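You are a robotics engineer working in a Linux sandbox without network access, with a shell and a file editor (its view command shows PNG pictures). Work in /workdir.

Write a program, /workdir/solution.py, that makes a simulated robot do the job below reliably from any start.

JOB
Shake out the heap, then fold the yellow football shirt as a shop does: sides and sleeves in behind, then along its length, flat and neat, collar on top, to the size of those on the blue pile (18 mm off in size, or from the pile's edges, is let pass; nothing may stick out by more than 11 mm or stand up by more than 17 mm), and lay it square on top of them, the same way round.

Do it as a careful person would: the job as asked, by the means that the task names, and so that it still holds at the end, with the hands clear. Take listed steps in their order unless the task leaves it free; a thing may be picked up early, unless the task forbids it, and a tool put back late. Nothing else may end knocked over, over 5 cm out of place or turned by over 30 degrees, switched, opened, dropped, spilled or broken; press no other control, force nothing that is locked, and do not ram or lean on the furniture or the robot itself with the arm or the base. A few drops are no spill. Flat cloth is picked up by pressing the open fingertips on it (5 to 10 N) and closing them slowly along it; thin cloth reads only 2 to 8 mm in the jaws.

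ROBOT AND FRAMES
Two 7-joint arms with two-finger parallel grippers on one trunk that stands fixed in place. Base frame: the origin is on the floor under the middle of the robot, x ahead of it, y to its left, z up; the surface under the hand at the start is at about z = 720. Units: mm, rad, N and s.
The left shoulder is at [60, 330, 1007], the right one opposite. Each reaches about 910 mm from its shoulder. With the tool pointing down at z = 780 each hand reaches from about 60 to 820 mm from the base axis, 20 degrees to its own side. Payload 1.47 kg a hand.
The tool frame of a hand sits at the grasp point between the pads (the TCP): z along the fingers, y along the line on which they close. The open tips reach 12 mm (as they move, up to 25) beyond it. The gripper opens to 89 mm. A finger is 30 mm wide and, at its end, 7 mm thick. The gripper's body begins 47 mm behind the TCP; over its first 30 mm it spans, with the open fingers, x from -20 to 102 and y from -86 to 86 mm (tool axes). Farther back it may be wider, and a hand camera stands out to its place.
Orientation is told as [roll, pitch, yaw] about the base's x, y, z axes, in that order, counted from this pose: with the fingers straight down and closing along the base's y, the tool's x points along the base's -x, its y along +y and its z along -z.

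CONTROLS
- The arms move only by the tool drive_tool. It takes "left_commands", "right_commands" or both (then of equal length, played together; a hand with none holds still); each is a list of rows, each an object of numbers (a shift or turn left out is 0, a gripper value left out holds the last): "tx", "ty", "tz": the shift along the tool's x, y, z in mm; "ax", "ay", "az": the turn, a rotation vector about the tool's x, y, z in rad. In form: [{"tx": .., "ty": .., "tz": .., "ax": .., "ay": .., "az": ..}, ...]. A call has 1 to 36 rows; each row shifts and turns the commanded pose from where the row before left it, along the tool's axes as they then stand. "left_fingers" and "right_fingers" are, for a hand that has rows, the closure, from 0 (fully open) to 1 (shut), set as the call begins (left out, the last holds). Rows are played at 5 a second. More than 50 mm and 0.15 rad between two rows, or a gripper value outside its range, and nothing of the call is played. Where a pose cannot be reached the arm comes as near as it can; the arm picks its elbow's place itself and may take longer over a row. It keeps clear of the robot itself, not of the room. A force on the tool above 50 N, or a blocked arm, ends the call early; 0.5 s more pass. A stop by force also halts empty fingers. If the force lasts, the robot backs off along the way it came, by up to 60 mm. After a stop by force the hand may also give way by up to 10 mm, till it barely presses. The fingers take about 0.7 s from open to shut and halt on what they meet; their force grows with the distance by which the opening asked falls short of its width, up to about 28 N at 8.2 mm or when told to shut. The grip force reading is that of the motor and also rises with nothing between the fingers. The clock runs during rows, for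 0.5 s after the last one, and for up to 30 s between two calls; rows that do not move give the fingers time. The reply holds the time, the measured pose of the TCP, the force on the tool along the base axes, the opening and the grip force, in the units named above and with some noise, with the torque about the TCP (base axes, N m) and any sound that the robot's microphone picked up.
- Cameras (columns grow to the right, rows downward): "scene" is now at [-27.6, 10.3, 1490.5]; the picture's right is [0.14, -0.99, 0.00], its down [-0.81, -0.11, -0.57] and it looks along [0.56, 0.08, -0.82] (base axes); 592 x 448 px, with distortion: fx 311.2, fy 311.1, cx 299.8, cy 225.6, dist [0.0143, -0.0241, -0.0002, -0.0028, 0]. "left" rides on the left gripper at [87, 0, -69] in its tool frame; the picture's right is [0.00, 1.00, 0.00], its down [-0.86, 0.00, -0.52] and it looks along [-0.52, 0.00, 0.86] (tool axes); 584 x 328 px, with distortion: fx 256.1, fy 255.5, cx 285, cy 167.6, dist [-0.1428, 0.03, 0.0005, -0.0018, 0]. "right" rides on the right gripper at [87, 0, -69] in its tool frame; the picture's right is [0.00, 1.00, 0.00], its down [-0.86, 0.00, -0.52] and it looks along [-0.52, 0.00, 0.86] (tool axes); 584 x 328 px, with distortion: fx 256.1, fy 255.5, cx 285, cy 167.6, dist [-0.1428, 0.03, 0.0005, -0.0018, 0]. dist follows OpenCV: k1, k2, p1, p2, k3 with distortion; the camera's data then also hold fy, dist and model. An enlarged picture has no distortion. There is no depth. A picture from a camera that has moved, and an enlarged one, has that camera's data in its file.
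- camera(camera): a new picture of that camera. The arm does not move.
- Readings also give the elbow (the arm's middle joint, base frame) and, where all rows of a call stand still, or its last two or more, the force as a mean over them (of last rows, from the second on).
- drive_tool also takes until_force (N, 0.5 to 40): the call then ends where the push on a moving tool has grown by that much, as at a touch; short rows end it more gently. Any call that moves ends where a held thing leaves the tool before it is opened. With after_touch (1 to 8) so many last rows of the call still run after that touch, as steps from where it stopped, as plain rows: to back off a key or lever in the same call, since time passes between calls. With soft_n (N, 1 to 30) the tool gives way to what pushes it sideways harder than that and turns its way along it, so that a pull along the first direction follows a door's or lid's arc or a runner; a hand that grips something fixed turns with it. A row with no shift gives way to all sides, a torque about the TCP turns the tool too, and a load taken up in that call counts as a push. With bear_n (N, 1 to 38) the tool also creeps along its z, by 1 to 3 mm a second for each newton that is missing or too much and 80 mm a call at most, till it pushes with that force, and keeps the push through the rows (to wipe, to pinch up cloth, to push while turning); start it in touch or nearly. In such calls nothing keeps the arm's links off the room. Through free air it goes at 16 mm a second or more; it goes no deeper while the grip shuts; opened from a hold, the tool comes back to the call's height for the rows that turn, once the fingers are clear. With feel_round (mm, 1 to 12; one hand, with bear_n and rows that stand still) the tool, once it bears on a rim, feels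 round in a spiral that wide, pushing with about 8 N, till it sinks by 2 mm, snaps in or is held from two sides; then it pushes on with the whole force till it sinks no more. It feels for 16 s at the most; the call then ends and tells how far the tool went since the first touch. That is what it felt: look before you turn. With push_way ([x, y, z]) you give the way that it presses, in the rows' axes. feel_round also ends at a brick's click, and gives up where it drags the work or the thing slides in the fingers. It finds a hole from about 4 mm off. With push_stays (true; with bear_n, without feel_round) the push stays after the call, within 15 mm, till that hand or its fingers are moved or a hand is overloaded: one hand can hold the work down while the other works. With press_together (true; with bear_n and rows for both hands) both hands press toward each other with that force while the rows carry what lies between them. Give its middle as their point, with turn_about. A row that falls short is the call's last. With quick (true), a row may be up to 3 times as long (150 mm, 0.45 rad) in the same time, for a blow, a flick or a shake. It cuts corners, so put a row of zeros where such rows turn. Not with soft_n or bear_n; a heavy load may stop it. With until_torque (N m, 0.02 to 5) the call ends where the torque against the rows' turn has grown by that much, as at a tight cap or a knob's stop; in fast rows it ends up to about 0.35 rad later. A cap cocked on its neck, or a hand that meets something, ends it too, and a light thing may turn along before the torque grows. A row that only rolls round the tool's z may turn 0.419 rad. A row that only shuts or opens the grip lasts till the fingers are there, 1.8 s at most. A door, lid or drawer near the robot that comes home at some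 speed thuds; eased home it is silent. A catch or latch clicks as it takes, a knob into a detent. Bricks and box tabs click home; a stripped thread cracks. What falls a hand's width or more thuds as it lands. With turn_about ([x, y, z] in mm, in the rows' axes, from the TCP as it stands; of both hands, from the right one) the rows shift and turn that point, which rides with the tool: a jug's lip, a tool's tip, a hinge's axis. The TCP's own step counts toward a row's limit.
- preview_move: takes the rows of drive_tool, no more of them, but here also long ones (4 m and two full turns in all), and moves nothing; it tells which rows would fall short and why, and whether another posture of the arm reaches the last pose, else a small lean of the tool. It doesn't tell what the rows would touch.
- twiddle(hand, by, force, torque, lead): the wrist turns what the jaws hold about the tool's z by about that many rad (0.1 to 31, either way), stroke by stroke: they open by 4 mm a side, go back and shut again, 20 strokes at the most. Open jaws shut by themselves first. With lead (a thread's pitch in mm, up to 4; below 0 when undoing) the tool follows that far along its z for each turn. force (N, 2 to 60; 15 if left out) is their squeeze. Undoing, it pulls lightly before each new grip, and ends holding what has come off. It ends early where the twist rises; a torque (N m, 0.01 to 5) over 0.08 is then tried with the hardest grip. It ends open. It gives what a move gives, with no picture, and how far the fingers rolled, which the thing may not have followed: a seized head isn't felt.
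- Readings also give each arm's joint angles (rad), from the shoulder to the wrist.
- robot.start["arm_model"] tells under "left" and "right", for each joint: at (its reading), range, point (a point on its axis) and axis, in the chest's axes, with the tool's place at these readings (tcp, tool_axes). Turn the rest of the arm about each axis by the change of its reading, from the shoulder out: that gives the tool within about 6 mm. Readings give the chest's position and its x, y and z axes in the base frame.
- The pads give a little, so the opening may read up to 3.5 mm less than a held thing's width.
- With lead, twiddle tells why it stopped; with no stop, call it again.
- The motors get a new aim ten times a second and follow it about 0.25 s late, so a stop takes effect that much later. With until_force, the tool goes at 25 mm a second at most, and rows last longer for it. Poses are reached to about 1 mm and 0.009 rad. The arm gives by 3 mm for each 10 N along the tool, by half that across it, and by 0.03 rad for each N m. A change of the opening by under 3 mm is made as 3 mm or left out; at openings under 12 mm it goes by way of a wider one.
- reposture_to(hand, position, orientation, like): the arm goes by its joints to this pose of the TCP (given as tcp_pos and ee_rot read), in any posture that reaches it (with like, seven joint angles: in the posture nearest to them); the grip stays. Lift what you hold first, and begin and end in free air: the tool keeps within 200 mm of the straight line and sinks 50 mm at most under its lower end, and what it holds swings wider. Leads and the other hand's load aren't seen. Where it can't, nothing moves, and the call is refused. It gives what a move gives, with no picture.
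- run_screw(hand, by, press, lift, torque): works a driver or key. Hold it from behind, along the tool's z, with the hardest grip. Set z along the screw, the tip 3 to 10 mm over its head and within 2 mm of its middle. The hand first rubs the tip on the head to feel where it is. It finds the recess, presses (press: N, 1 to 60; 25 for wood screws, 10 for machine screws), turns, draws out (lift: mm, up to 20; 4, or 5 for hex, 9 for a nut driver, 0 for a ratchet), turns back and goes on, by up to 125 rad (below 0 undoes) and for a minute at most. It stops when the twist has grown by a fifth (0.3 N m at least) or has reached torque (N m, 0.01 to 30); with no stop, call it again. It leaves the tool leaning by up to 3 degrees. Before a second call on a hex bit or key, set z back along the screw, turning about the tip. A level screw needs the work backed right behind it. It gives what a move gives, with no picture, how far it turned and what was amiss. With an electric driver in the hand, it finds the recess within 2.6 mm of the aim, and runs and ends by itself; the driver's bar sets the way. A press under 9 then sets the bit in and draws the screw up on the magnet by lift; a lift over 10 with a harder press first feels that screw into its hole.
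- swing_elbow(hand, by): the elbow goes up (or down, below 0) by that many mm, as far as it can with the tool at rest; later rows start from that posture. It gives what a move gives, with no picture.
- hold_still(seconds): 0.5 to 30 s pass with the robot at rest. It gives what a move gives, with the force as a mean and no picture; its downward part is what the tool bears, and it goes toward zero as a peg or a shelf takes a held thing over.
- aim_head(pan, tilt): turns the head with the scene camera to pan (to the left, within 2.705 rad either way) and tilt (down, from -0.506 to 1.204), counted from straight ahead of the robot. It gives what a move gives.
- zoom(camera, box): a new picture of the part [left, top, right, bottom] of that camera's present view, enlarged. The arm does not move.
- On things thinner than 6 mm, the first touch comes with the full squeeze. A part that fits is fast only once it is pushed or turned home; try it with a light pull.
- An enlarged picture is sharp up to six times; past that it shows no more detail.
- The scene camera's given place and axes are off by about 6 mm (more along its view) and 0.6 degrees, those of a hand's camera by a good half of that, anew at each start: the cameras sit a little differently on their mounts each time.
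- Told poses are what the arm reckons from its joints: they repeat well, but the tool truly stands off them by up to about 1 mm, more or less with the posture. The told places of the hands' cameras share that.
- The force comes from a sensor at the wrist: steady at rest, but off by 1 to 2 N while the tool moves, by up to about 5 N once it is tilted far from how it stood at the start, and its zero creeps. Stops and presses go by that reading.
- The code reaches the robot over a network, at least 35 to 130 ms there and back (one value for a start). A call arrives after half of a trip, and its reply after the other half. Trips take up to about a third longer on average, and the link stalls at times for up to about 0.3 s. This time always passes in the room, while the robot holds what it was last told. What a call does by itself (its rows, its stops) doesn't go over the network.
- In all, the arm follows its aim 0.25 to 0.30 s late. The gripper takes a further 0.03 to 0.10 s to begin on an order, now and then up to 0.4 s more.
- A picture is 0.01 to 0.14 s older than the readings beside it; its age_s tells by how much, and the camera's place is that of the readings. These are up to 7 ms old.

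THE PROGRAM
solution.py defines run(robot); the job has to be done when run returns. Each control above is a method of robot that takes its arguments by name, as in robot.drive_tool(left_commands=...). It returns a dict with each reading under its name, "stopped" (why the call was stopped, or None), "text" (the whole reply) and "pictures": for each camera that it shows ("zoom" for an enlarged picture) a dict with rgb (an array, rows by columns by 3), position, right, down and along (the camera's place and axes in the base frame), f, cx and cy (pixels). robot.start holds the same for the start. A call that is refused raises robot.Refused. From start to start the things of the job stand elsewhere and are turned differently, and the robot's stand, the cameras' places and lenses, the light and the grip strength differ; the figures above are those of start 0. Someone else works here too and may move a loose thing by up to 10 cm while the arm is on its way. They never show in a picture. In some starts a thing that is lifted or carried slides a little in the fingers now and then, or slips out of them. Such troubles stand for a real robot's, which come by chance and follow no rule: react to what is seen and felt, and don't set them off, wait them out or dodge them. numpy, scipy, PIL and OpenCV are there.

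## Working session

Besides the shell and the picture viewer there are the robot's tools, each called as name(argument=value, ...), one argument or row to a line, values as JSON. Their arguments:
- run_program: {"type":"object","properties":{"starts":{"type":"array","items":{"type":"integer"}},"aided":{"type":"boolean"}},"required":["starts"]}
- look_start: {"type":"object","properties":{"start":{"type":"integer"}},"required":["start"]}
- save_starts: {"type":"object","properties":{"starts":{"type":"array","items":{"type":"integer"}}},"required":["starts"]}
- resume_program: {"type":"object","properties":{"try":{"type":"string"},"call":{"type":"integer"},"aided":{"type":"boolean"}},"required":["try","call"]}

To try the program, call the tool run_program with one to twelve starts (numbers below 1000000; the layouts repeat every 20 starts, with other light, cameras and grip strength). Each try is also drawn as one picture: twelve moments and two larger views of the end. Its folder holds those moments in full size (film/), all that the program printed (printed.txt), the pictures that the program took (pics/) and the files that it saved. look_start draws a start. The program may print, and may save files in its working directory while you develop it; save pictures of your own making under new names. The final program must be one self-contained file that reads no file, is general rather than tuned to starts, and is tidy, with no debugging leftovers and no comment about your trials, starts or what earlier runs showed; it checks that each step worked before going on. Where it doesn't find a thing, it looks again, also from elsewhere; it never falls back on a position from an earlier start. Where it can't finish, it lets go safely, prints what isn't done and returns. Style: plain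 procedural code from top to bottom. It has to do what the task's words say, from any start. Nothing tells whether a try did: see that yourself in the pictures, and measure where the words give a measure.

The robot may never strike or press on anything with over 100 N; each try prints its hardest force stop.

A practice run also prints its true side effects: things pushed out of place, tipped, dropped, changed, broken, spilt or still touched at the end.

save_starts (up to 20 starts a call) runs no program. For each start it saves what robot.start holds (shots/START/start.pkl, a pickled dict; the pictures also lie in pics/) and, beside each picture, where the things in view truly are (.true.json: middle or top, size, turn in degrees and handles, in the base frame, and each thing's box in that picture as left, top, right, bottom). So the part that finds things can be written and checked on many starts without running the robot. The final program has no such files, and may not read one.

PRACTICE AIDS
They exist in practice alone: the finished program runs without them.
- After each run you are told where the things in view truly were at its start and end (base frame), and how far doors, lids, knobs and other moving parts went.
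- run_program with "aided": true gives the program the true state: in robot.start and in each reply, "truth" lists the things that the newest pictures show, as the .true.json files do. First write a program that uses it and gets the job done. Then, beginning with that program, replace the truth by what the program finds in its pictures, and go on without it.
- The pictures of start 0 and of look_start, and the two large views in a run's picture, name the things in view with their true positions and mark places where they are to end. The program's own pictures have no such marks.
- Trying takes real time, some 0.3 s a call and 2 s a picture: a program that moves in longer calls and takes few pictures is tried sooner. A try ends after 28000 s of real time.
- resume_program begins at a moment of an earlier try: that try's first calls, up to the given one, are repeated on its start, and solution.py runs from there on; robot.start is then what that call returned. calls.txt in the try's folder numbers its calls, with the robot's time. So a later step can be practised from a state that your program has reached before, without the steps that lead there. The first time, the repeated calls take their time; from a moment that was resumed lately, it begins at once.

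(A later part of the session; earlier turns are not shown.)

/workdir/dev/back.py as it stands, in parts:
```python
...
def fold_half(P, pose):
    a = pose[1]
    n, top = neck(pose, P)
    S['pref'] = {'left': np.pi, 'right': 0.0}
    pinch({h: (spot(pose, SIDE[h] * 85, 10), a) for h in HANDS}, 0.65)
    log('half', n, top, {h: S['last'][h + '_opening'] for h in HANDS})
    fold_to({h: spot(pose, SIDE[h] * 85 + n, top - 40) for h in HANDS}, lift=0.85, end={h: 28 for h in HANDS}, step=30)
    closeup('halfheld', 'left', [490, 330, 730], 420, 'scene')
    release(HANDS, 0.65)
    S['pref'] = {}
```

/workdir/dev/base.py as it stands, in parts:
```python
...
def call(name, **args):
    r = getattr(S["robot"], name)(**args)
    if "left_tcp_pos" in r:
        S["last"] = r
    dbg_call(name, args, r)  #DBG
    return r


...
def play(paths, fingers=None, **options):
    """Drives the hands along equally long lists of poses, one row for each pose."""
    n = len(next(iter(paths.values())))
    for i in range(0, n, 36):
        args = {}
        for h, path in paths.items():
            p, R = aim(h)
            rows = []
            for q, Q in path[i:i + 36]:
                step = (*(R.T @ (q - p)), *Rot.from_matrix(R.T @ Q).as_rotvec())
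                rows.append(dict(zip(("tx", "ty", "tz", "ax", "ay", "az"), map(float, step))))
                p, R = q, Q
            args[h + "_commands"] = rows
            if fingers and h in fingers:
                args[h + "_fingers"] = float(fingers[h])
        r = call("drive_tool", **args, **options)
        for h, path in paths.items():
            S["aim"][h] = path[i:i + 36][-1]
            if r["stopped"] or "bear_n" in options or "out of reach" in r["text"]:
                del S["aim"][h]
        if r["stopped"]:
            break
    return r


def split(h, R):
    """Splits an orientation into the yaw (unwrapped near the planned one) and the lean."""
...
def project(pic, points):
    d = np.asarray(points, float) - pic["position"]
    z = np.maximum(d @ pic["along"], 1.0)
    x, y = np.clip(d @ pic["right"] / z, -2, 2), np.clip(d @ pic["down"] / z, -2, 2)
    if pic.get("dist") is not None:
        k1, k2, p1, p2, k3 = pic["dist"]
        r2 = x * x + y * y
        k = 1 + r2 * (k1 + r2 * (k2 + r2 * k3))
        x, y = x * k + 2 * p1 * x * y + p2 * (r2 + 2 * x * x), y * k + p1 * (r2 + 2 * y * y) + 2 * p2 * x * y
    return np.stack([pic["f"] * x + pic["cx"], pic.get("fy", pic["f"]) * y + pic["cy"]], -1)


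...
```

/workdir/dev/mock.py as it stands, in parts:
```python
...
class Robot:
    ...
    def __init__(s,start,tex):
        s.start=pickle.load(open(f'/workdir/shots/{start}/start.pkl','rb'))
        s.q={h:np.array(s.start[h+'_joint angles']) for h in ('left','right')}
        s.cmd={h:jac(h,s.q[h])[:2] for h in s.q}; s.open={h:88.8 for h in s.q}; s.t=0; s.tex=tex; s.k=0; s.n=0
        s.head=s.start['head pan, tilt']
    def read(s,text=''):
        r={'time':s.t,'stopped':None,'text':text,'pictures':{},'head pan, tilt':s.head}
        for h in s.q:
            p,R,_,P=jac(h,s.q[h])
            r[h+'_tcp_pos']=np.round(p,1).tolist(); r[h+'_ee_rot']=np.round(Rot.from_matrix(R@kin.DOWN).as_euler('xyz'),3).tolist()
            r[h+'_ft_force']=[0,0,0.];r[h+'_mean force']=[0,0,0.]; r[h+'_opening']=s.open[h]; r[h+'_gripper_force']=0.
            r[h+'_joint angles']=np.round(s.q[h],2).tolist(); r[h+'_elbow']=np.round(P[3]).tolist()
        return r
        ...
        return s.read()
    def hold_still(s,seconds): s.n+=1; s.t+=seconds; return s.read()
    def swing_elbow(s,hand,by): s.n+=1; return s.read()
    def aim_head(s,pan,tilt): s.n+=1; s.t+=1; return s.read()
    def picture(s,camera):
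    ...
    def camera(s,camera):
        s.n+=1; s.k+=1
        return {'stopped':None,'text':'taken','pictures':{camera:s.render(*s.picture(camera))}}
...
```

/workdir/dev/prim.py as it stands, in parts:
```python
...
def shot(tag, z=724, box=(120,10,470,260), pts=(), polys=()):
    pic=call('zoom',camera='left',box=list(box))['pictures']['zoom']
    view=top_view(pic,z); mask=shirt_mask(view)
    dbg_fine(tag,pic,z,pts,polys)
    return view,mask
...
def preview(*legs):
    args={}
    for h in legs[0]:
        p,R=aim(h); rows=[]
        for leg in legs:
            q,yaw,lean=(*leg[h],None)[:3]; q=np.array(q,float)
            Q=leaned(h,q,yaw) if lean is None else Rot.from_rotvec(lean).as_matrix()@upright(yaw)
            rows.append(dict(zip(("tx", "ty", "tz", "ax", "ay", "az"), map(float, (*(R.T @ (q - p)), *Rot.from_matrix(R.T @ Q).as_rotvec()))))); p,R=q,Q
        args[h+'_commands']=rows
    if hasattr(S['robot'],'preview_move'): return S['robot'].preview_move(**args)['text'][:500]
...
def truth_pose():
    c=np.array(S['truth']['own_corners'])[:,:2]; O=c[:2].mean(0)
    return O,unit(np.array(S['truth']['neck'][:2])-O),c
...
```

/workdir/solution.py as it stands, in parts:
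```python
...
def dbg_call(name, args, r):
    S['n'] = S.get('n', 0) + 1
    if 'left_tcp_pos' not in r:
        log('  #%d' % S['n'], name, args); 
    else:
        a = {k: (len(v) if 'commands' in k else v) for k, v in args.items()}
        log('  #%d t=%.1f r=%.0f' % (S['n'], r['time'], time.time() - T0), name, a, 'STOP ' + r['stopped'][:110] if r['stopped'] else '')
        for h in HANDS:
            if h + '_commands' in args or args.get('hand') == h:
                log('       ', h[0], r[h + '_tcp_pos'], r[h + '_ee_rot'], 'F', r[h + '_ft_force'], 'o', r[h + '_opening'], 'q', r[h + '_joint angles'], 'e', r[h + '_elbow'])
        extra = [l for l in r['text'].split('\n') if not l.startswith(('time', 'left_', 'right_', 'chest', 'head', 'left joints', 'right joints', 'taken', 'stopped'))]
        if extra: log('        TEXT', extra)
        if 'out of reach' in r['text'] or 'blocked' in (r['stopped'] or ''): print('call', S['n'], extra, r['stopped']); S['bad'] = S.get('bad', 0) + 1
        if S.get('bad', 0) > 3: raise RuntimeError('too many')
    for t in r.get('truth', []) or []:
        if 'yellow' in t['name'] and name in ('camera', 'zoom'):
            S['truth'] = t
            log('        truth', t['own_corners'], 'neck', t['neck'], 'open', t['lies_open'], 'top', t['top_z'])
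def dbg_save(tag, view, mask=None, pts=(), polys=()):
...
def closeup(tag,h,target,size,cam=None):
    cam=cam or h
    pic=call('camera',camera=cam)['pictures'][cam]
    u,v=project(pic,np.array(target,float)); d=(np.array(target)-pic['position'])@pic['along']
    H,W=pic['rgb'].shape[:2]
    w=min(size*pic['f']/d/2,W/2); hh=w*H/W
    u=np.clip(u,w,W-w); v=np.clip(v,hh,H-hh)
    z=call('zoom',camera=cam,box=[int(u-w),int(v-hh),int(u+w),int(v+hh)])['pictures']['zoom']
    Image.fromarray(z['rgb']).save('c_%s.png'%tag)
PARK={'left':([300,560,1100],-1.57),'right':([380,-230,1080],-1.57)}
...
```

```bash
cd /workdir/dev; mkdir -p old; mv e[0-9]*.py old/; cp base.py prim.py back.py dbg.py old/; cat > a_motion.py <<'EOF'
"""Shakes out a yellow shirt, folds it as a shop does and lays it on the blue pile."""
import cv2
import numpy as np
from scipy import ndimage
from scipy.spatial.transform import Rotation as Rot

HANDS = ("left", "right")
SIDE = {"left": 1, "right": -1}
SHOULDER = {h: np.array([60.0, 330.0 * SIDE[h], 1007.0]) for h in HANDS}
DOWN = np.diag([-1.0, 1.0, -1.0])
FINGERTIP = 26.0
TABLE, PILE_TOP = 720.0, 761.0
PILE_SIZE = (215.0, 244.0)
# The flat shirt: offset from its middle line, and distance from the hem.
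HEM, ARMPIT, CUFF, SLEEVE, COLLAR = (167, 0), (170, 283), (210, 268), (260, 355), (57, 474)
S = {}


# ---------------------------------------------------------------- moving

def unit(v):
    v = np.asarray(v, float)
    return v / max(np.linalg.norm(v), 1e-9)


def heading(angle):
    return np.array([np.cos(angle), np.sin(angle)])


def bearing(v):
    return np.arctan2(v[1], v[0])


def across(a):
    return np.array([a[1], -a[0]])


def call(name, **args):
    reply = getattr(S["robot"], name)(**args)
    if "left_tcp_pos" in reply:
        S["last"] = reply
    dbg_call(name, args, reply)  #DBG
    return reply


def tcp(h):
    return np.array(S["last"][h + "_tcp_pos"], float)


def frame(h):
    return Rot.from_euler("xyz", S["last"][h + "_ee_rot"]).as_matrix() @ DOWN


def aim(h):
    """The pose that the hand was last told to take, as far as it is known."""
    p, R = S["aim"].get(h, (tcp(h), frame(h)))
    return (p, R) if np.linalg.norm(p - tcp(h)) < 12 else (tcp(h), frame(h))


def tips(h):
    p, R = aim(h)
    return p + FINGERTIP * R[:, 2]


def tool(yaw, lean=(0, 0, 0)):
    return (Rot.from_rotvec(lean) * Rot.from_euler("z", yaw)).as_matrix() @ DOWN


def yaw_and_lean(h):
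    """The hand's yaw, unwrapped by its last joint, and its lean as a rotation vector."""
    R = aim(h)[1]
    hinge = np.cross([0, 0, -1.0], R[:, 2])
    lean = unit(hinge) * np.arctan2(np.linalg.norm(hinge), -R[2, 2])
    yaw = bearing((Rot.from_rotvec(-lean).as_matrix() @ R @ DOWN)[:, 0])
    near = SIDE[h] * (S["last"][h + "_joint angles"][6] + 2.7)
    return near + (yaw - near + np.pi) % (2 * np.pi) - np.pi, lean


def lean_for(h, tip, hinge=None):
    """The least lean (about the hinge, if one is given) with which the fingertips reach the point."""
    out = unit((tip - SHOULDER[h])[:2])
    hinge = across(out) if hinge is None else hinge * (1 if hinge @ across(out) >= 0 else -1)
    angles = np.concatenate([np.arange(0, 1.5, 0.02), -np.arange(0, 0.6, 0.02)])
    leans = np.outer(angles, [*hinge, 0])
    z = Rot.from_rotvec(leans).apply([0, 0, -1.0])
    wrist = tip - (247 + FINGERTIP) * z - SHOULDER[h]
    along = (wrist * z).sum(1)
    reach = np.hypot(along, np.linalg.norm(wrist - along[:, None] * z, axis=1) - 76)
    return leans[np.argmin(np.maximum(np.abs(reach - 400) - 215, 0) + 10 * np.abs(angles))]


def play(paths, fingers=None, **options):
    """Drives the hands along equally long lists of poses, one row for each pose."""
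    for i in range(0, len(next(iter(paths.values()))), 36):
        args = {h + "_fingers": float(closure) for h, closure in (fingers or {}).items()}
        for h, path in paths.items():
            p, R = aim(h)
            args[h + "_commands"] = []
            for q, Q in path[i:i + 36]:
                row = (*(R.T @ (q - p)), *Rot.from_matrix(R.T @ Q).as_rotvec())
                args[h + "_commands"].append(dict(zip(("tx", "ty", "tz", "ax", "ay", "az"), map(float, row))))
                p, R = q, Q
        reply = call("drive_tool", **args, **options)
        for h, path in paths.items():
            S["aim"][h] = path[i:i + 36][-1]
            if reply["stopped"] or "bear_n" in options or "out of reach" in reply["text"]:
                del S["aim"][h]
        if reply["stopped"]:
            return False
    return True


def move(*legs, step=45.0, fingers=None, **options):
    """Each leg maps a hand to (fingertip place, yaw, lean). With no yaw it is kept; with no lean it suits the reach."""
    quick = step > 45
    now = {h: (tips(h), *yaw_and_lean(h)) for leg in legs for h in leg}
    paths = {h: [] for h in now}
    for leg in legs:
        goal, rows = dict(now), 1
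        for h, given in leg.items():
            p, yaw, lean = (*given, None, None)[:3]
            p = np.array(p, float)
            goal[h] = (p, now[h][1] if yaw is None else yaw, lean_for(h, p) if lean is None else np.array(lean, float))
            shift, turn, tilt = (np.linalg.norm(b - a) for a, b in zip(now[h], goal[h]))
            rows = max(rows, int(np.ceil(max(shift / step, (turn + tilt) / (0.3 if quick else 0.13)) - 1e-6)))
        for h in now:
            for k in range(1, rows + 1):
                p, yaw, lean = (a + (b - a) * k / rows for a, b in zip(now[h], goal[h]))
                R = tool(yaw, lean)
                paths[h].append((p - FINGERTIP * R[:, 2], R))
        now = goal
    return play(paths, fingers, **({"quick": True} if quick else {}), **options)


def stay(hands, rows=1, fingers=None, **options):
    return play({h: [aim(h)] * rows for h in hands}, fingers, **options)


def shifted(hands, shift):
    return {h: (tips(h) + shift,) for h in hands}


def pair(middle, z, width, angle, yaws):
    """Both hands on a level line; at angle 0 it runs along y, and the hands turn with it."""
    return {h: ([*(middle + SIDE[h] * width / 2 * heading(angle + np.pi / 2)), z], yaws[h] + angle) for h in HANDS}


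def jaw_yaw(way, near):
    """The yaw nearest to the given one at which the jaws close along that way."""
    return near + (bearing(way) - near) % np.pi - np.pi / 2


def holds(hands):
    return all(1.0 < S["last"][h + "_opening"] < 25 for h in hands)


def pinch(spots, closure=0.68, z=TABLE):
    """Presses the open fingertips on the cloth at each hand's (place, yaw) and shuts them along it."""
    def above(height):
        return {h: ([*p, z + height], yaw, lean_for(h, np.array([*p, z]), heading(yaw + np.pi / 2)))
                for h, (p, yaw) in spots.items()}
    if not move(above(140), above(50), step=110, fingers={h: closure for h in spots}):
        return False
    move(above(6))
    stay(spots, 3, bear_n=6)
    stay(spots, 2, {h: 1 for h in spots}, bear_n=6)
    return holds(spots)


def release(hands, closure=0.68):
    stay(hands, 1, {h: closure for h in hands})
    move({h: (tips(h) - 90 * aim(h)[1][:, 2], None, yaw_and_lean(h)[1]) for h in hands})


def pull():
    """How hard the cloth draws the two hands toward each other."""
    force = np.subtract(S["last"]["right_ft_force"], S["last"]["left_ft_force"])
    return force @ unit(tips("left") - tips("right"))


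EOF
cat > b_vision.py <<'EOF'
# ---------------------------------------------------------------- seeing

CELL = 2.0
GRID = np.array([900.0, 720.0]) - CELL * np.stack(np.mgrid[:400, :680], -1)
ON_TABLE = (GRID[..., 0] > 150) & (GRID[..., 0] < 772) & (GRID[..., 1] > -580) & (GRID[..., 1] < 645)


def project(pic, points):
    d = np.asarray(points, float) - pic["position"]
    z = np.maximum(d @ pic["along"], 1.0)
    x, y = np.clip(d @ pic["right"] / z, -2, 2), np.clip(d @ pic["down"] / z, -2, 2)
    if pic.get("dist") is not None:
        k1, k2, p1, p2, k3 = pic["dist"]
        r2 = x * x + y * y
        k = 1 + r2 * (k1 + r2 * (k2 + r2 * k3))
        x, y = x * k + 2 * p1 * x * y + p2 * (r2 + 2 * x * x), y * k + p1 * (r2 + 2 * y * y) + 2 * p2 * x * y
    return np.stack([pic["f"] * x + pic["cx"], pic.get("fy", pic["f"]) * y + pic["cy"]], -1)


def sample(pic, points):
    """The picture's colours at an array of points in the room; black where it doesn't show them."""
    uv = project(pic, points).astype(np.float32)
    return cv2.remap(cv2.GaussianBlur(pic["rgb"].astype(np.float32), (0, 0), 0.7), uv[..., 0], uv[..., 1], cv2.INTER_LINEAR)


def top_view(pic, z):
    return sample(pic, np.dstack([GRID, np.full(GRID.shape[:2], z)]))


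def colours(pic, view):
    """Masks of the yellow and the blue in a view, judged against the colour of the table."""
    table = top_view(pic, TABLE)[ON_TABLE]
    table = table[table[:, 0] > 0]
    grey = table[(table[:, 2] > 0.6 * table[:, 0]) & (table[:, 2] < 1.3 * table[:, 0])]
    r, g, b = np.moveaxis(view / (np.median(grey, 0) if len(grey) else 150), -1, 0)
    return (b < 0.31 * (r + g)) & (g > 0.6 * r) & (r > 0.12), (b > 0.65 * (r + g)) & (b > 0.15)


def disc(radius):
    return cv2.getStructuringElement(cv2.MORPH_ELLIPSE, (2 * int(radius / CELL) + 1,) * 2)


def morph(mask, operation, radius):
    return cv2.morphologyEx(mask.astype(np.uint8), operation, disc(radius)) > 0


def largest(mask):
    labels, count = ndimage.label(mask)
    return labels == 1 + np.argmax(np.bincount(labels.ravel())[1:]) if count else mask


def hull(mask):
    out = np.zeros(mask.shape, np.uint8)
    if mask.any():
        cv2.fillConvexPoly(out, cv2.convexHull(cv2.findNonZero(mask.astype(np.uint8))), 1)
    return out > 0


def shirt_in(yellow, blue):
    """Masks of the shirt and of the blue number on its front."""
    cloth = largest(morph(yellow, cv2.MORPH_OPEN, 2))
    pile = morph(morph(blue, cv2.MORPH_OPEN, 18), cv2.MORPH_DILATE, 14)
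    number = morph(blue & ~pile & hull(cloth), cv2.MORPH_OPEN, 2)
    whole = cloth | morph(cloth | number, cv2.MORPH_CLOSE, 4) & morph(number, cv2.MORPH_DILATE, 6)
    return ndimage.binary_fill_holes(whole), number


def look(close=False, z=TABLE + 4):
    """Looks down on the table with the left hand's camera; gives the masks of the shirt and its number."""
    clear = {h: ([*tips(h)[:2], max(tips(h)[2], 840)],) for h in HANDS}
    move(clear, {"left": ([479, 270, 1306], np.pi, [0, -0.35, 0]), "right": ([380, -230, 1060], -np.pi / 2)},
         step=120, fingers={"left": 0})
    stay(["left"])
    if close:
        pic = call("zoom", camera="left", box=[120, 10, 470, 260])["pictures"]["zoom"]
    else:
        pic = call("camera", camera="left")["pictures"]["left"]
    yellow, blue = colours(pic, top_view(pic, z))
    dbg_look(pic, z, shirt_in(yellow & ON_TABLE, blue)[0])  #DBG
    return shirt_in(yellow & ON_TABLE, blue)


def area(mask):
    return mask.sum() * CELL ** 2


def extreme(P, way):
    reach = P @ unit(way)
    return P[reach > reach.max() - 2.5].mean(0)


def inward(P, corner):
    return unit(P[np.linalg.norm(P - corner, axis=1) < 45].mean(0) - corner)


def far_corner(mask, origin):
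    """A point of the outline that is both far from the origin and sharp."""
    filled = cv2.filter2D(mask.astype(np.float32), -1, disc(40) / np.float32(disc(40).sum()))
    edge = mask & ~ndimage.binary_erosion(mask)
    return GRID[edge][np.argmax(np.linalg.norm(GRID[edge] - origin, axis=1) - 250 * filled[edge])]


def spot(pose, u, v):
    """A pose is (origin, direction of the collar); u runs across the shirt and v along it."""
    return pose[0] + u * across(pose[1]) + v * pose[1]


def local(pose, P):
    return (P - pose[0]) @ across(pose[1]), (P - pose[0]) @ pose[1]


def sides(pose, P, spans):
    """The least and the greatest offset of the cloth at each distance from the hem."""
    u, v = local(pose, P)
    rows = [u[np.abs(v - s) < 3] for s in spans]
    return np.array([(r.min() - 0.5, r.max() + 0.5) if len(r) else (0, 0) for r in rows])


def body_pose(P, a):
    """Middle of the hem and direction of the collar, from the straight sides of the body."""
    spans = np.arange(40, 201, 10)
    for _ in range(4):
        pose = (across(a) * np.median(P @ across(a)) + a * np.percentile(P @ a, 1), a)
        slope, shift = np.polyfit(spans, sides(pose, P, spans).mean(1), 1)
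        pose = (spot(pose, shift, 0), unit(a + slope * across(a)))
        a = pose[1]
    u, v = local(pose, P)
    hem = np.median([v[np.abs(u - s) < 3].min(initial=99) for s in range(-80, 81, 10)]) - 0.5
    return spot(pose, 0, hem), a


def neck(pose, P):
    """Offset of the collar's middle, and the distance of its top from the hem."""
    u, v = local(pose, P)
    top = v[np.abs(u) < 110].max(initial=0) + 0.5
    return sides(pose, P, [top - 14])[0].mean(), top


def fit_box(P, a):
    """Middle, direction and size of the rectangle round the points, with the direction near a."""
    turn = np.radians(cv2.minAreaRect(P.astype(np.float32))[2])
    a = heading(bearing(a) + (turn - bearing(a) + np.pi / 4) % (np.pi / 2) - np.pi / 4)
    u, v = local((np.zeros(2), a), P)
    middle = spot((np.zeros(2), a), (u.min() + u.max()) / 2, (v.min() + v.max()) / 2)
    return (middle, a), np.ptp(u) + 1, np.ptp(v) + 1


def find_pile(pic):
    """Middle and direction of the blue pile, or None if the picture doesn't show all of it."""
    mask = largest(morph(colours(pic, top_view(pic, PILE_TOP - 4))[1] & ON_TABLE, cv2.MORPH_OPEN, 6))
    if area(mask) < 0.8 * np.prod(PILE_SIZE):
        return None
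    return fit_box(GRID[mask], heading(0))[0]


def look_down(place):
    """A picture from straight above a place, by the right hand's camera."""
    move({"right": ([place[0] - 75, place[1], 1090], -np.pi, [0, -0.3, 0])}, step=120, fingers={"right": 0})
    stay(["right"])
    return call("camera", camera="right")["pictures"]["right"]


EOF
cat > c_spread.py <<'EOF'
# ---------------------------------------------------------------- shaking out

CAMERAS_AHEAD = {"left": np.pi, "right": -np.pi}
CAMERAS_INWARD = {"left": np.pi / 2, "right": -np.pi / 2}
USUAL_YAW = {"left": 2.7, "right": -2.3}


def corner_grip(h, P, corner, depth=13):
    way = inward(P, corner)
    return corner + depth * way, jaw_yaw(way, USUAL_YAW[h])


def shake(hands):
    up, down = shifted(hands, [0, 0, 0]), shifted(hands, [0, 0, -95])
    return move(down, down, up, up, down, down, up, step=100) and holds(hands)


def draw_out(mask, origin):
    """Lifts the shirt by a far corner, shakes it and lays it out to the left; gives that corner's new place."""
    corner = far_corner(mask, origin)
    dbg_mark([corner])  #DBG
    end = np.array([450, 560])
    if pinch({"left": corner_grip("left", GRID[mask], corner)}, 0.6):
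        lifted = move(shifted(["left"], [0, 0, 160]), {"left": ([450, 110, 1230], np.pi)}, {"left": ([450, 90, 1390],)}, step=110)
        if lifted and shake(["left"]):
            move({"left": ([450, 90, 1310],)}, {"left": ([*end, 765],)}, step=65)
    release(["left"], 0.45)
    return end


def stretch(middle, z, width, yaws, limit):
    """Spreads the hands till the cloth between them is taut; gives their distance, or 0 if it was lost."""
    slack = pull()
    while pull() - slack < 4 and width < limit:
        width += 8 if pull() - slack > 2.5 else 20
        if not (move(pair(middle, z, width, 0, yaws)) and holds(HANDS)):
            return 0
    return width


def lay_diagonal(mask, origin):
    """Hangs the shirt between its two far ends and lays it down; tells whether they span it from corner to corner."""
    right = far_corner(mask, origin)
    left = far_corner(mask, right)
    dbg_mark([left, right])  #DBG
    width, middle = 0, np.array([480, 255])
    if pinch({"left": corner_grip("left", GRID[mask], left), "right": corner_grip("right", GRID[mask], right)}, 0.6):
        span = min(np.linalg.norm(left - right) - 50, 480)
        yaws = {h: yaw_and_lean(h)[0] for h in HANDS}
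        if move(shifted(HANDS, [0, 0, 120]), pair(middle, 1180, span, 0, yaws), step=80) and holds(HANDS):
            width = stretch(middle, 1180, span, yaws, 580)
    log('diagonal', width)  #DBG
    if width and move(pair(middle, 1180, width - 20, 0, yaws)) and shake(HANDS):
        move(*(pair([x, middle[1]], z, width - 20, 0, yaws) for x, z in ((270, 1130), (270, 1080), (600, 790), (660, 760))), step=60)
    release(HANDS, 0.5)
    return width > 525


def side_corners(mask):
    """Sleeve tip and hem corner of one side, in a shirt that lies folded over its diagonal with the hem on the right."""
    P = GRID[mask]
    left, right = extreme(P, [0.4, 1]), extreme(P, [0.4, -1])
    line = (left, unit(right - left))
    sleeve = extreme(P, across(line[1]) + 0.35 * line[1])
    deepest = extreme(P, across(line[1]))
    depth, along = local(line, deepest)
    log('corners', depth, along / np.linalg.norm(right - left), local(line, sleeve), np.linalg.norm(right - left))  #DBG
    if depth < 230 or along < 0.52 * np.linalg.norm(right - left):
        return None
    return sleeve, right


def front_faces_robot():
    """Whether the head camera sees the number on the shirt that hangs between the hands."""
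    call("aim_head", pan=0.35, tilt=0.75)
    pic = call("camera", camera="scene")["pictures"]["scene"]
    down, along = CELL * np.mgrid[20:160, -15:140]
    points = tips("right") + along[..., None] * unit(tips("left") - tips("right")) - down[..., None] * [0, 0, 1.0]
    number = shirt_in(*colours(pic, sample(pic, points)))[1]
    log('number', area(number))  #DBG
    return area(number) > 500


def lay_side(P, sleeve, hem):
    """Hangs the shirt from a sleeve tip and the hem corner below it, shakes it and lays it down on its front."""
    angle = bearing(sleeve - hem) - np.pi / 2
    dbg_mark([sleeve, hem])  #DBG
    width, middle = 0, np.array([480, 225])
    spots = {h: (p + 13 * inward(P, p), CAMERAS_INWARD[h] + angle) for h, p in zip(HANDS, (sleeve, hem))}
    if pinch(spots):
        if move(shifted(HANDS, [0, 0, 120]), pair(middle, 1265, 310, 0, CAMERAS_INWARD), step=80) and holds(HANDS):
            width = stretch(middle, 1265, 310, CAMERAS_INWARD, 420)
    log('side', width)  #DBG
    if width and move(pair(middle, 1265, width - 12, 0, CAMERAS_INWARD)) and shake(HANDS):
        way = -1 if front_faces_robot() else 1
        path = ((-235, 1265), (-235, 1215), (145, 775), (170, 738))
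        move(*(pair([495 + way * x, middle[1]], z, width - 12, -0.2 * way, CAMERAS_INWARD) for x, z in path))
    release(HANDS)


def flat_pose(mask):
    """The shirt's pose if its body lies spread out with the collar to the left, else None."""
    P = GRID[mask]
    pose = body_pose(P, heading(np.pi / 2))
    width = np.ptp(sides(pose, P, range(40, 201, 20)), axis=1)
    log('flat', pose, width, neck(pose, P), area(mask))  #DBG
    return pose if pose[1][1] > 0.85 and np.abs(width - 2 * HEM[0]).max() < 40 and neck(pose, P)[1] > 385 else None


def smooth(P, pose):
    """Draws the shirt along the table by its hem, which pulls out the ridges and sets it in its place."""
    corners = {h: extreme(P, SIDE[h] * across(pose[1]) - 1.5 * pose[1]) for h in HANDS}
    dbg_mark(corners.values())  #DBG
    angle = bearing(pose[1]) - np.pi / 2
    spots = {h: (corners[h] - 15 * SIDE[h] * across(pose[1]) + 10 * pose[1], CAMERAS_AHEAD[h] + angle) for h in HANDS}
    if pinch(spots):
        def hem_at(y, z):
            return {h: ([495 + SIDE[h] * 153, y, z], CAMERAS_AHEAD[h]) for h in HANDS}
        move(shifted(HANDS, [0, -10, 20]), hem_at(-10, 740), hem_at(-20, 728), step=18)
    release(HANDS)


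def lies_flat(mask, pose):
    P = GRID[mask]
    u = local(pose, P)[0]
    log('lies', u.min(), u.max(), neck(pose, P), area(mask))  #DBG
    return min(u.max(), -u.min()) > 232 and neck(pose, P)[1] > 455


def shake_out():
    """Turns the heap into a flat shirt, front down and collar to the left; gives its mask, or None."""
    origin = None
    for _ in range(14):
        mask = look()[0]
        if area(mask) < 5000:
            return None
        if origin is None or np.ptp(GRID[mask][:, 1]) < 500:
            origin = draw_out(mask, GRID[mask].mean(0) if origin is None else origin)
            continue
        spans = lay_diagonal(mask, origin)
        mask = look()[0]
        corners = side_corners(mask) if spans else None
        origin = extreme(GRID[mask], [0.4, 1])
        if corners:
            lay_side(GRID[mask], *corners)
            mask, number = look(True)
            pose = flat_pose(mask)
            if pose and area(number) < 300:
                smooth(GRID[mask], pose)
                mask = look(True)[0]
                pose = flat_pose(mask)
                if pose and lies_flat(mask, pose):
                    return mask
            origin = GRID[mask].mean(0)
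        origin = draw_out(mask, origin)
    return None


EOF
cat > d_fold.py <<'EOF'
# ---------------------------------------------------------------- folding

def fold_over(goals, lift, step):
    """Carries the pinched cloth in an arc to each hand's (place, height above the table)."""
    legs = []
    for angle in np.linspace(0, np.pi, 9)[1:]:
        legs.append({})
        for h, (place, height) in goals.items():
            way = place - tips(h)[:2]
            rise = max(lift * np.linalg.norm(way) / 2, 30) * np.sin(angle) + height * angle / np.pi
            legs[-1][h] = ([*(tips(h)[:2] + way * (1 - np.cos(angle)) / 2), TABLE + rise],)
    return move(*legs, step=step) and holds(HANDS)


def fold_side(P, pose, side, at_hem, at_sleeve):
    """Folds one side and its sleeve in, along the line with these offsets."""
    tip = local(pose, extreme(P, side * across(pose[1]) + 0.2 * pose[1]))
    edge = sides(pose, P, [15, 20, 25])[:, (side + 1) // 2].mean()
    log('fold', side, 'tip', tip, 'edge', edge, 'line', at_hem, at_sleeve)  #DBG
    angle = bearing(pose[1]) - np.pi / 2
    done = pinch({"left": (spot(pose, tip[0] - side * 10, tip[1]), CAMERAS_INWARD["left"] + angle),
                  "right": (spot(pose, edge - side * 9, 18), CAMERAS_INWARD["right"] + angle)}, 0.72)
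    done = done and fold_over({"left": (spot(pose, 2 * at_sleeve - tip[0] + side * 20, tip[1] - 3), 16 if side > 0 else 24),
                               "right": (spot(pose, 2 * at_hem - edge + side * 26, 18), 14)}, 0.8, 25)
    release(HANDS, 0.7)
    return done


def fold_sides(mask):
    """Folds both sides in behind; gives the points and the pose of the strip, or None."""
    P = GRID[mask]
    pose = body_pose(P, heading(np.pi / 2))
    if not fold_side(P, pose, 1, 103, neck(pose, P)[0] + 108):
        return None
    P = GRID[look(True, TABLE + 6)[0]]
    pose = body_pose(P, pose[1])
    far = sides(pose, P, [30, 60, 340, 380])[:, 1]
    log('far', far, neck(pose, P))  #DBG
    if not fold_side(P, pose, -1, far[:2].mean() - 206, far[2:].mean() - 215):
        return None
    P = GRID[look(True, TABLE + 8)[0]]
    pose = body_pose(P, pose[1])
    log('strip', sides(pose, P, np.arange(20, 460, 40)).T, neck(pose, P))  #DBG
    return P, pose


def fold_half(P, pose):
    """Folds the hem up to the shoulders; gives the pose and the size of the packet, or None."""
    offset, top = neck(pose, P)
    edges = dict(zip(HANDS, sides(pose, P, [15, 20, 25]).mean(0)[::-1]))
    grips = {h: edges[h] - SIDE[h] * 15 for h in HANDS}
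    angle = bearing(pose[1]) - np.pi / 2
    done = pinch({h: (spot(pose, grips[h], 10), CAMERAS_AHEAD[h] + angle) for h in HANDS}, 0.65)
    middle = sides(pose, P, [380, 400]).mean()
    done = done and fold_over({h: (spot(pose, grips[h] + SIDE[h] * 3 + middle, top - 55), 26) for h in HANDS}, 0.85, 30)
    release(HANDS, 0.65)
    if not done:
        return None
    packet = fit_box(GRID[look(True, TABLE + 14)[0]], pose[1])
    log('packet', packet)  #DBG
    return packet


def lay_on_pile(packet, pile):
    """Lifts the packet by its fold and lays it on the pile, drawing it toward the robot so that the collar comes up."""
    pose, width, length = packet
    width -= 38
    start, end = bearing(pose[1]) + np.pi, bearing(pile[1])
    start -= 2 * np.pi
    yaws = {h: CAMERAS_AHEAD[h] + np.pi / 2 for h in HANDS}
    fold = spot(pose, 0, 10 - length / 2)
    done = pinch({h: (goal[0][:2], goal[1]) for h, goal in pair(fold, TABLE, width, start, yaws).items()}, 0.65)
    rise = [pair(fold + v * pose[1], z, width, start, yaws) for v, z in ((10, 780), (40, 860), (90, 940), (120, 1030))]
    done = done and move(*rise, step=30) and holds(HANDS)
    here, there = fold + 120 * pose[1], spot(pile, 0, 125)
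    carry = [pair(here + (there - here) * k, 1030, width, start + (end - start) * k, yaws) for k in np.linspace(0, 1, 7)[1:]]
    done = done and move(*carry, step=30) and holds(HANDS)
    dbg_closeup('hang', [*there, 900], 500, -0.3)  #DBG
    lower = [pair(spot(pile, 0, v), z, width, end, yaws) for v, z in ((125, 1010), (72, 960), (-8, 890), (-78, 820), (-108, 775))]
    done = done and move(*lower, step=25) and holds(HANDS)
    release(HANDS, 0.6)
    return done


def run(robot):
    S.update(robot=robot, last=robot.start, aim={})
    dbg_begin()  #DBG
    mask = shake_out()
    if mask is None:
        print("not flat")
        return
    strip = fold_sides(mask)
    packet = strip and fold_half(*strip)
    if not packet:
        print("not folded")
        return
    pile = find_pile(call("camera", camera="left")["pictures"]["left"])
    log('pile', pile)  #DBG
    pile = find_pile(look_down(pile[0]))
    log('pile', pile)  #DBG
    lay_on_pile(packet, pile)
    move({"left": ([400, 250, 1000], np.pi)}, step=100)
    dbg_end(pile)  #DBG


EOF
cat > dbg.py <<'EOF'
import time, json, pickle
from PIL import Image
T0 = time.time()
LOG = open('log.txt', 'w')
def log(*a):
    import re
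    with np.printoptions(precision=2, suppress=True, linewidth=200):
        s = ' '.join(str(x) for x in a).replace('np.float64', '').replace('array', '')
    print(re.sub(r'(\.\d\d\d)\d+', r'\1', s), file=LOG, flush=True)
def dbg_call(name, args, r):
    S['n'] = S.get('n', 0) + 1
    if 'left_tcp_pos' not in r:
        log('  #%d' % S['n'], name, args)
    else:
        a = {k: (len(v) if 'commands' in k else v) for k, v in args.items()}
        log('  #%d t=%.1f r=%.0f' % (S['n'], r['time'], time.time() - T0), name, a, 'STOP ' + r['stopped'][:150] if r['stopped'] else '')
        for h in HANDS:
            if h + '_commands' in args or args.get('hand') == h:
                log('       ', h[0], r[h + '_tcp_pos'], r[h + '_ee_rot'], 'F', r[h + '_ft_force'], 'o', r[h + '_opening'], 'q', r[h + '_joint angles'], 'e', r[h + '_elbow'])
        extra = [l for l in r['text'].split('\n') if not l.startswith(('time', 'left_', 'right_', 'chest', 'head', 'left joints', 'right joints', 'taken', 'stopped'))]
        if extra: log('        TEXT', S['n'], extra)
        if 'out of reach' in r['text'] or 'blocked' in (r['stopped'] or ''): S['bad'] = S.get('bad', 0) + 1
        if S.get('bad', 0) > 8: raise RuntimeError('too many')
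        if r['time'] - S.setdefault('t0', r['time']) > S.get('limit', 1e9): raise RuntimeError('time')
    if name in ('camera', 'zoom'):
        S.pop('truth', None)
        for t in r.get('truth', []) or []:
            if 'yellow' in t['name']:
                S['truth'] = t
                log('        truth', t['own_corners'], 'neck', t['neck'], 'open', t['lies_open'], 'top', t['top_z'])
            elif 'blue' in t['name'] and t['centre'][2] > 745: S['blue'] = t
def dbg_begin():
    if 'left_tcp_pos' not in S['last']: call('hold_still', seconds=0.5)
X1, X0, Y1, Y0 = 820, 150, 660, -240
def dbg_px(p): return (int(round(Y1 - p[1])), int(round(X1 - p[0])))
def dbg_look(pic, z, mask):
    S['k'] = S.get('k', 0) + 1
    X, Y = np.meshgrid(np.arange(X1, X0, -1.0), np.arange(Y1, Y0, -1.0), indexing='ij')
    uv = project(pic, np.dstack([X, Y, np.full_like(X, z)])).astype(np.float32)
    im = cv2.remap(pic['rgb'], uv[..., 0], uv[..., 1], cv2.INTER_CUBIC)
    im = np.clip(im * (190.0 / np.median(im[100:600].max(2))), 0, 255).astype(np.uint8)
    Image.fromarray(top_view(pic, z).astype(np.uint8)).save('v%02d.png' % S['k'])
    np.savez_compressed('k%02d.npz' % S['k'], mask=mask)
    for x in range(200, X1, 100):
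        cv2.putText(im, str(x), (2, X1 - x + 4), 0, 0.4, (255, 0, 0), 1)
        for y in range(-200, Y1, 100):
            cv2.drawMarker(im, dbg_px((x, y)), (255, 0, 0), cv2.MARKER_CROSS, 5, 1); cv2.putText(im, str(y), (Y1 - y - 10, X1 - X0 - 3), 0, 0.4, (255, 0, 0), 1)
    for p in GRID[mask & ~ndimage.binary_erosion(mask)][::3]: cv2.circle(im, dbg_px(p), 0, (0, 160, 0), -1)
    if 'truth' in S:
        for nm, p in zip('hhssn', S['truth']['own_corners'] + [S['truth']['neck']]):
            cv2.circle(im, dbg_px(p), 3, (0, 255, 255), -1); cv2.putText(im, nm, dbg_px(p), 0, 0.9, (0, 255, 255), 2)
    S['im'] = im
    Image.fromarray(im).save('m%02d.png' % S['k'])
    log('look', S['k'], 'call', S['n'], 't', S['last']['time'])
def dbg_mark(pts):
    if 'im' not in S: return
    for p in pts: cv2.drawMarker(S['im'], dbg_px(p), (255, 0, 255), cv2.MARKER_TILTED_CROSS, 16, 2)
    Image.fromarray(S['im']).save('m%02d.png' % S['k'])
def dbg_closeup(tag, target, size, pan=None, cam='scene'):
    if pan is not None: call('aim_head', pan=pan, tilt=0.9)
    pic = call('camera', camera=cam)['pictures'][cam]
    u, v = project(pic, np.array(target, float)); d = (np.array(target) - pic['position']) @ pic['along']
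    H, W = pic['rgb'].shape[:2]
    w = min(size * pic['f'] / d / 2, W / 2); hh = w * H / W
    u = np.clip(u, w, W - w); v = np.clip(v, hh, H - hh)
    z = call('zoom', camera=cam, box=[int(u - w), int(v - hh), int(u + w), int(v + hh)])['pictures']['zoom']
    Image.fromarray(z['rgb']).save('c_%s.png' % tag)
    return z
def dbg_end(pile):
    c = pile[0]; pics = []
    look_down(c)
    pics.append(dbg_closeup('top', [*c, 780], 560, None, 'right'))
    for dy in (70, -70):
        move({'right': ([c[0] - 75, max(c[1] + dy, -420), 1090], -np.pi, [0, -0.3, 0])}, step=120); stay(['right'])
        pics.append(dbg_closeup('top2', [*c, 780], 560, None, 'right'))
    pickle.dump((pile, S.get('blue'), S.get('truth'), pics), open('end.pkl', 'wb'))
    move({'right': ([250, -250, 1150], -np.pi / 2)}, step=120)
    dbg_closeup('end', [*c, 770], 420, -0.4)
EOF
cat > build.sh <<'EOF'
#!/bin/bash
# build.sh [extra files]: development build with the debugging hooks
cd /workdir/dev; cat a_motion.py b_vision.py c_spread.py d_fold.py dbg.py "$@" > ../solution.py; python3 -m py_compile ../solution.py
EOF
chmod +x build.sh; ./build.sh; sed -i 's/^R=.*$//' /dev/null; cat > show.sh <<'EOF'
#!/bin/bash
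for r in "$@"; do for R in /workdir/runs/$r*; do echo "== $R"; grep -hE "^[^ ]|^ \[|TEXT|STOP${T:+|truth}" $R/log.txt | uniq | cut -c1-${W:-200}; tail -n 3 $R/printed.txt; done; done
EOF
R=../runs; python3 mock.py 0 $R/006_start0/v01_heap.png $R/006_start0/v02_lay1.png $R/006_start0/v03_lay2.png $R/006_start0/v04_fling.png $R/006_start0/v04_fling.png; cat /tmp/mock/log.txt | grep "^[^ ]" | head -40
```

```text
call 92  left FAST joint 0.75 at [ 427.  535. 1194.]
call 95  right arm near WALL -496.0
call 98  right arm near WALL -503.0
call 143  left FAST joint 0.75 at [ 428.  535. 1194.]
call 146  right arm near WALL -486.0
call 149  right arm near WALL -493.0
call 182  right FAST joint 0.92 at [ 542. -132.  986.]
call 194  left FAST joint 0.68 at [ 428.  535. 1193.]
call 233  right FAST joint 0.60 at [ 542. -132.  986.]
call 251  right FAST joint 0.70 at [ 574. -110.  966.]
call 269  right arm near WALL -495.0
call 281  right arm near WALL -562.0
call 284  right arm near WALL -527.0
call 299  right arm near WALL -486.0
call 302  right arm near WALL -493.0
call 350  right FAST joint 1.21 at [ 473. -162. 1016.]
call 401  right arm near WALL -480.0
call 422  right arm near WALL -502.0
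call 434  right arm near WALL -529.0
call 452  right arm near WALL -488.0
call 455  right arm near WALL -495.0
call 488  right FAST joint 0.62 at [ 542. -131.  986.]
call 503  right arm near WALL -487.0
call 506  right arm near WALL -494.0
call 539  right FAST joint 0.62 at [ 542. -132.  986.]
call 554  right arm near WALL -486.0
call 557  right arm near WALL -494.0
call 605  right FAST joint 0.64 at [ 473. -162. 1016.]
call 608  right arm near WALL -502.0
not flat
done 637 calls 829 s
look 1 call 3 t 4.0
look 2 call 15 t 21.600
look 3 call 27 t 39.199
diagonal 586.468
look 4 call 46 t 61.999
corners 292.347 0.640 ((290.460), (402.654)) 568.404
side 430
number 20.0
look 5 call 67 t 87.799
flat (([692.94,  14.66]), ([-0.35,  0.94])) [111.72 129.51 145.19 162.28 184.52 201.61 240.94 287.75 331.99] ((100.906), (469.840)) 118376.0
look 6 call 79 t 105.799
diagonal 580
look 7 call 97 t 127.999
corners 292.347 0.640 ((290.460), (402.654)) 568.404
side 430
number 20.0
look 8 call 118 t 153.800
flat (([693.13,  14.72]), ([-0.35,  0.94])) [111.72 129.51 145.19 162.28 184.52 201.61 240.94 287.75 331.99] ((100.647), (469.856)) 118404.0
look 9 call 130 t 171.800
diagonal 580
look 10 call 148 t 194.000
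corners 292.347 0.640 ((290.460), (402.654)) 568.404
side 430
number 20.0
look 11 call 169 t 219.800
flat (([692.96,  14.64]), ([-0.35,  0.94])) [111.72 129.51 145.19 162.28 184.52 201.61 240.94 287.75 331.99] ((100.663), (470.332)) 118384.0
look 12 call 181 t 237.800
diagonal 580
look 13 call 199 t 260.000
corners 292.347 0.640 ((290.460), (402.654)) 568.404
side 430
number 20.0
look 14 call 220 t 285.800
flat (([693.05,  14.66]), ([-0.35,  0.94])) [111.72 129.51 145.19 162.28 184.52 201.61 240.23 287.75 331.99] ((100.376), (470.392)) 118376.0
look 15 call 232 t 303.800
diagonal 580
look 16 call 250 t 326.000
corners 292.347 0.640 ((290.460), (402.654)) 568.404
side 430
number 20.0sed: couldn't edit /dev/null: not a regular file
```

```bash
cd /workdir/dev; R=../runs; python3 mock.py 9 $R/006_start0/v01_heap.png $R/006_start0/v02_lay1.png $R/006_start0/v03_lay2.png $R/006_start0/v04_fling.png /dev/stdin 2>/dev/null </dev/null | head -1
python3 - <<'EOF'
import numpy as np
from PIL import Image
R='../runs/'
a=np.array(Image.open(R+'023_start0/v03_half.png')); b=np.array(Image.open(R+'006_start0/v04_fling.png'))
a[:,390:]=b[:,390:]; Image.fromarray(a).save('/tmp/half.png')
EOF
cat > /tmp/t.py <<'EOF'
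import sys; sys.argv=['mock.py']
import mock, numpy as np, os, importlib.util
from PIL import Image
R='/workdir/runs/'
tex=[np.array(Image.open(f).convert('RGB')) for f in [R+'006_start0/v01_heap.png',R+'006_start0/v02_lay1.png',R+'006_start0/v03_lay2.png',R+'006_start0/v04_fling.png',R+'020_start0/v01_laid.png',R+'020_start0/v02_flat.png',R+'023_start0/v01_far.png',R+'023_start0/v02_near.png','/tmp/half.png']]
os.system('rm -rf /tmp/mock; mkdir -p /tmp/mock'); os.chdir('/tmp/mock')
spec=importlib.util.spec_from_file_location('sol','/workdir/solution.py'); m=importlib.util.module_from_spec(spec); spec.loader.exec_module(m)
r=mock.Robot(0,tex)
look=m.look; n=[0]
def look2(*a,**k):
    n[0]+=1; r.tex=[tex[min(n[0]-1,len(tex)-1)]]; return look(*a,**k)
m.look=look2
st=m.stretch; m.stretch=lambda mid,z,w,y,l: min(st(mid,z,w,y,l),555 if l>500 else 375)
m.run(r); print('done',r.n,r.t)
EOF
PYTHONPATH=. python3 /tmp/t.py;  grep "^[^ ]\|^ \[" /tmp/mock/log.txt | head -40
```

```text
look 1 call 3 t 4.0
look 2 call 15 t 21.600
look 3 call 27 t 39.199
diagonal 586.468
look 4 call 46 t 61.999
corners 292.347 0.640 ((290.460), (402.654)) 568.404
side 430
number 20.0
look 5 call 67 t 87.799
flat (([692.94,  14.66]), ([-0.35,  0.94])) [111.72 129.51 145.19 162.28 184.52 201.61 240.94 287.75 331.99] ((100.906), (469.840)) 118376.0
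look 6 call 79 t 105.799
diagonal 580
look 7 call 97 t 127.999
corners 292.347 0.640 ((290.460), (402.654)) 568.404
side 430
number 20.0
look 8 call 118 t 153.800
flat (([693.13,  14.72]), ([-0.35,  0.94])) [111.72 129.51 145.19 162.28 184.52 201.61 240.94 287.75 331.99] ((100.647), (469.856)) 118404.0
look 9 call 130 t 171.800
diagonal 580
look 10 call 148 t 194.000
corners 292.347 0.640 ((290.460), (402.654)) 568.404
side 430
number 20.0
look 11 call 169 t 219.800
flat (([692.96,  14.64]), ([-0.35,  0.94])) [111.72 129.51 145.19 162.28 184.52 201.61 240.94 287.75 331.99] ((100.663), (470.332)) 118384.0
look 12 call 181 t 237.800
diagonal 580
look 13 call 199 t 260.000
corners 292.347 0.640 ((290.460), (402.654)) 568.404
side 430
number 20.0
look 14 call 220 t 285.800
flat (([693.05,  14.66]), ([-0.35,  0.94])) [111.72 129.51 145.19 162.28 184.52 201.61 240.23 287.75 331.99] ((100.376), (470.392)) 118376.0
look 15 call 232 t 303.800
diagonal 580
look 16 call 250 t 326.000
corners 292.347 0.640 ((290.460), (402.654)) 568.404
side 430
number 20.0Traceback (most recent call last):
  File "/tmp/t.py", line 2, in <module>
    import mock, numpy as np, os, importlib.util
  File "/workdir/dev/mock.py", line 3, in <module>
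    import numpy as np, cv2
ModuleNotFoundError: No module named 'cv2'
```

```bash
cd /workdir/dev; sed "s#^import sys; sys.argv.*#import sys; sys.path.insert(0,'/workdir/dev')#" /tmp/t.py > mockall.py; python3 mockall.py;  grep "^[^ ]\|^ \[" /tmp/mock/log.txt | head -40
```

```text
call 68  right FAST joint 0.75 at [381.  38. 886.]
call 75  right arm near WALL -501.0
call 87  right arm near WALL -566.0
call 90  left FAST joint 0.68 at [ 551.   66. 1035.]
call 99  right arm near WALL -566.0
call 102  left FAST joint 1.11 at [ 548.   66. 1034.]
call 111  left FAST joint 0.64 at [454. 502. 971.] right arm near WALL -566.0
call 123  right arm near WALL -566.0
call 135  right arm near WALL -566.0
call 142  left FAST joint 0.61 at [ 449.  111. 1256.]
call 147  right arm near WALL -566.0
call 150  left FAST joint 1.29 at [561. 219. 975.]
call 159  right arm near WALL -566.0
call 171  left FAST joint 0.73 at [454. 502. 971.] right arm near WALL -566.0
call 180  left FAST joint 1.01 at [449. 521. 836.]
call 183  right arm near WALL -566.0
call 195  right arm near WALL -566.0
call 207  right arm near WALL -566.0
call 210  left FAST joint 1.43 at [561. 218. 975.]
not flat
done 218 308.8000000000004
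look 1 call 3 t 4.0
look 2 call 15 t 21.600
look 3 call 27 t 39.199
diagonal 555
look 4 call 46 t 61.999
corners 292.347 0.640 ((290.460), (402.654)) 568.404
side 375
number 20.0
look 5 call 67 t 87.799
flat (([531.56,  31.76]), ([-0.06,  1.  ])) [335.84 335.84 335.84 335.84 335.84 335.84 333.84 335.84 333.84] ((20.916), (424.912)) 147296.0
look 6 call 77 t 99.399
flat (([498.51, -38.36]), ([-0.02,  1.  ])) [335.12 337.12 337.12 339.12 339.12 337.12 337.12 339.12 339.12] ((-7.081), (475.876)) 162924.0
lies -257.103 229.673 ((-7.081), (475.876)) 162924.0
look 7 call 89 t 117.399
look 8 call 101 t 135.2
look 9 call 113 t 153.000
look 10 call 125 t 170.600
look 11 call 137 t 188.200
look 12 call 149 t 205.800
look 13 call 161 t 223.400
look 14 call 173 t 241.000
look 15 call 185 t 258.600
look 16 call 197 t 276.200
look 17 call 209 t 293.800
```

```bash
cd /workdir/dev; sed -i 's/> 232 and neck/> 215 and neck/' c_spread.py; echo "S['limit']=300" > lim.py; ./build.sh lim.py; python3 mockall.py | grep -v "WALL\|FAST";  grep "^[^ ]\|^ \[" /tmp/mock/log.txt | tail -n +14
```

```text
done 141 175.80000000000007
fold 1 tip ((228.789), (378.997)) edge 166.369 line 103 100.918
look 7 call 87 t 113.199
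far [133.08 134.1  133.63 134.99] ((28.006), (473.382))
fold -1 tip ((-220.175), (341.824)) edge -135.162 line -72.413 -80.687
look 8 call 97 t 127.599
strip [[-108.69 -109.47 -108.25 -107.03 -105.77 -102.59 -101.37 -104.15 -102.93 -103.7  -100.48]
 [ 108.42  109.64  108.86  106.09  105.31  102.53  101.75   96.97   96.19   97.37   94.63]] ((-5.528), (467.898))
look 9 call 107 t 142.799
packet ((([493.69, 308.41]), ([-0.01,  1.  ])), (206.948), (234.092))
pile (([ 468.8, -208.4]), ([ 0.89, -0.45]))
pile (([ 464.25, -230.82]), ([ 0.9 , -0.44]))
```

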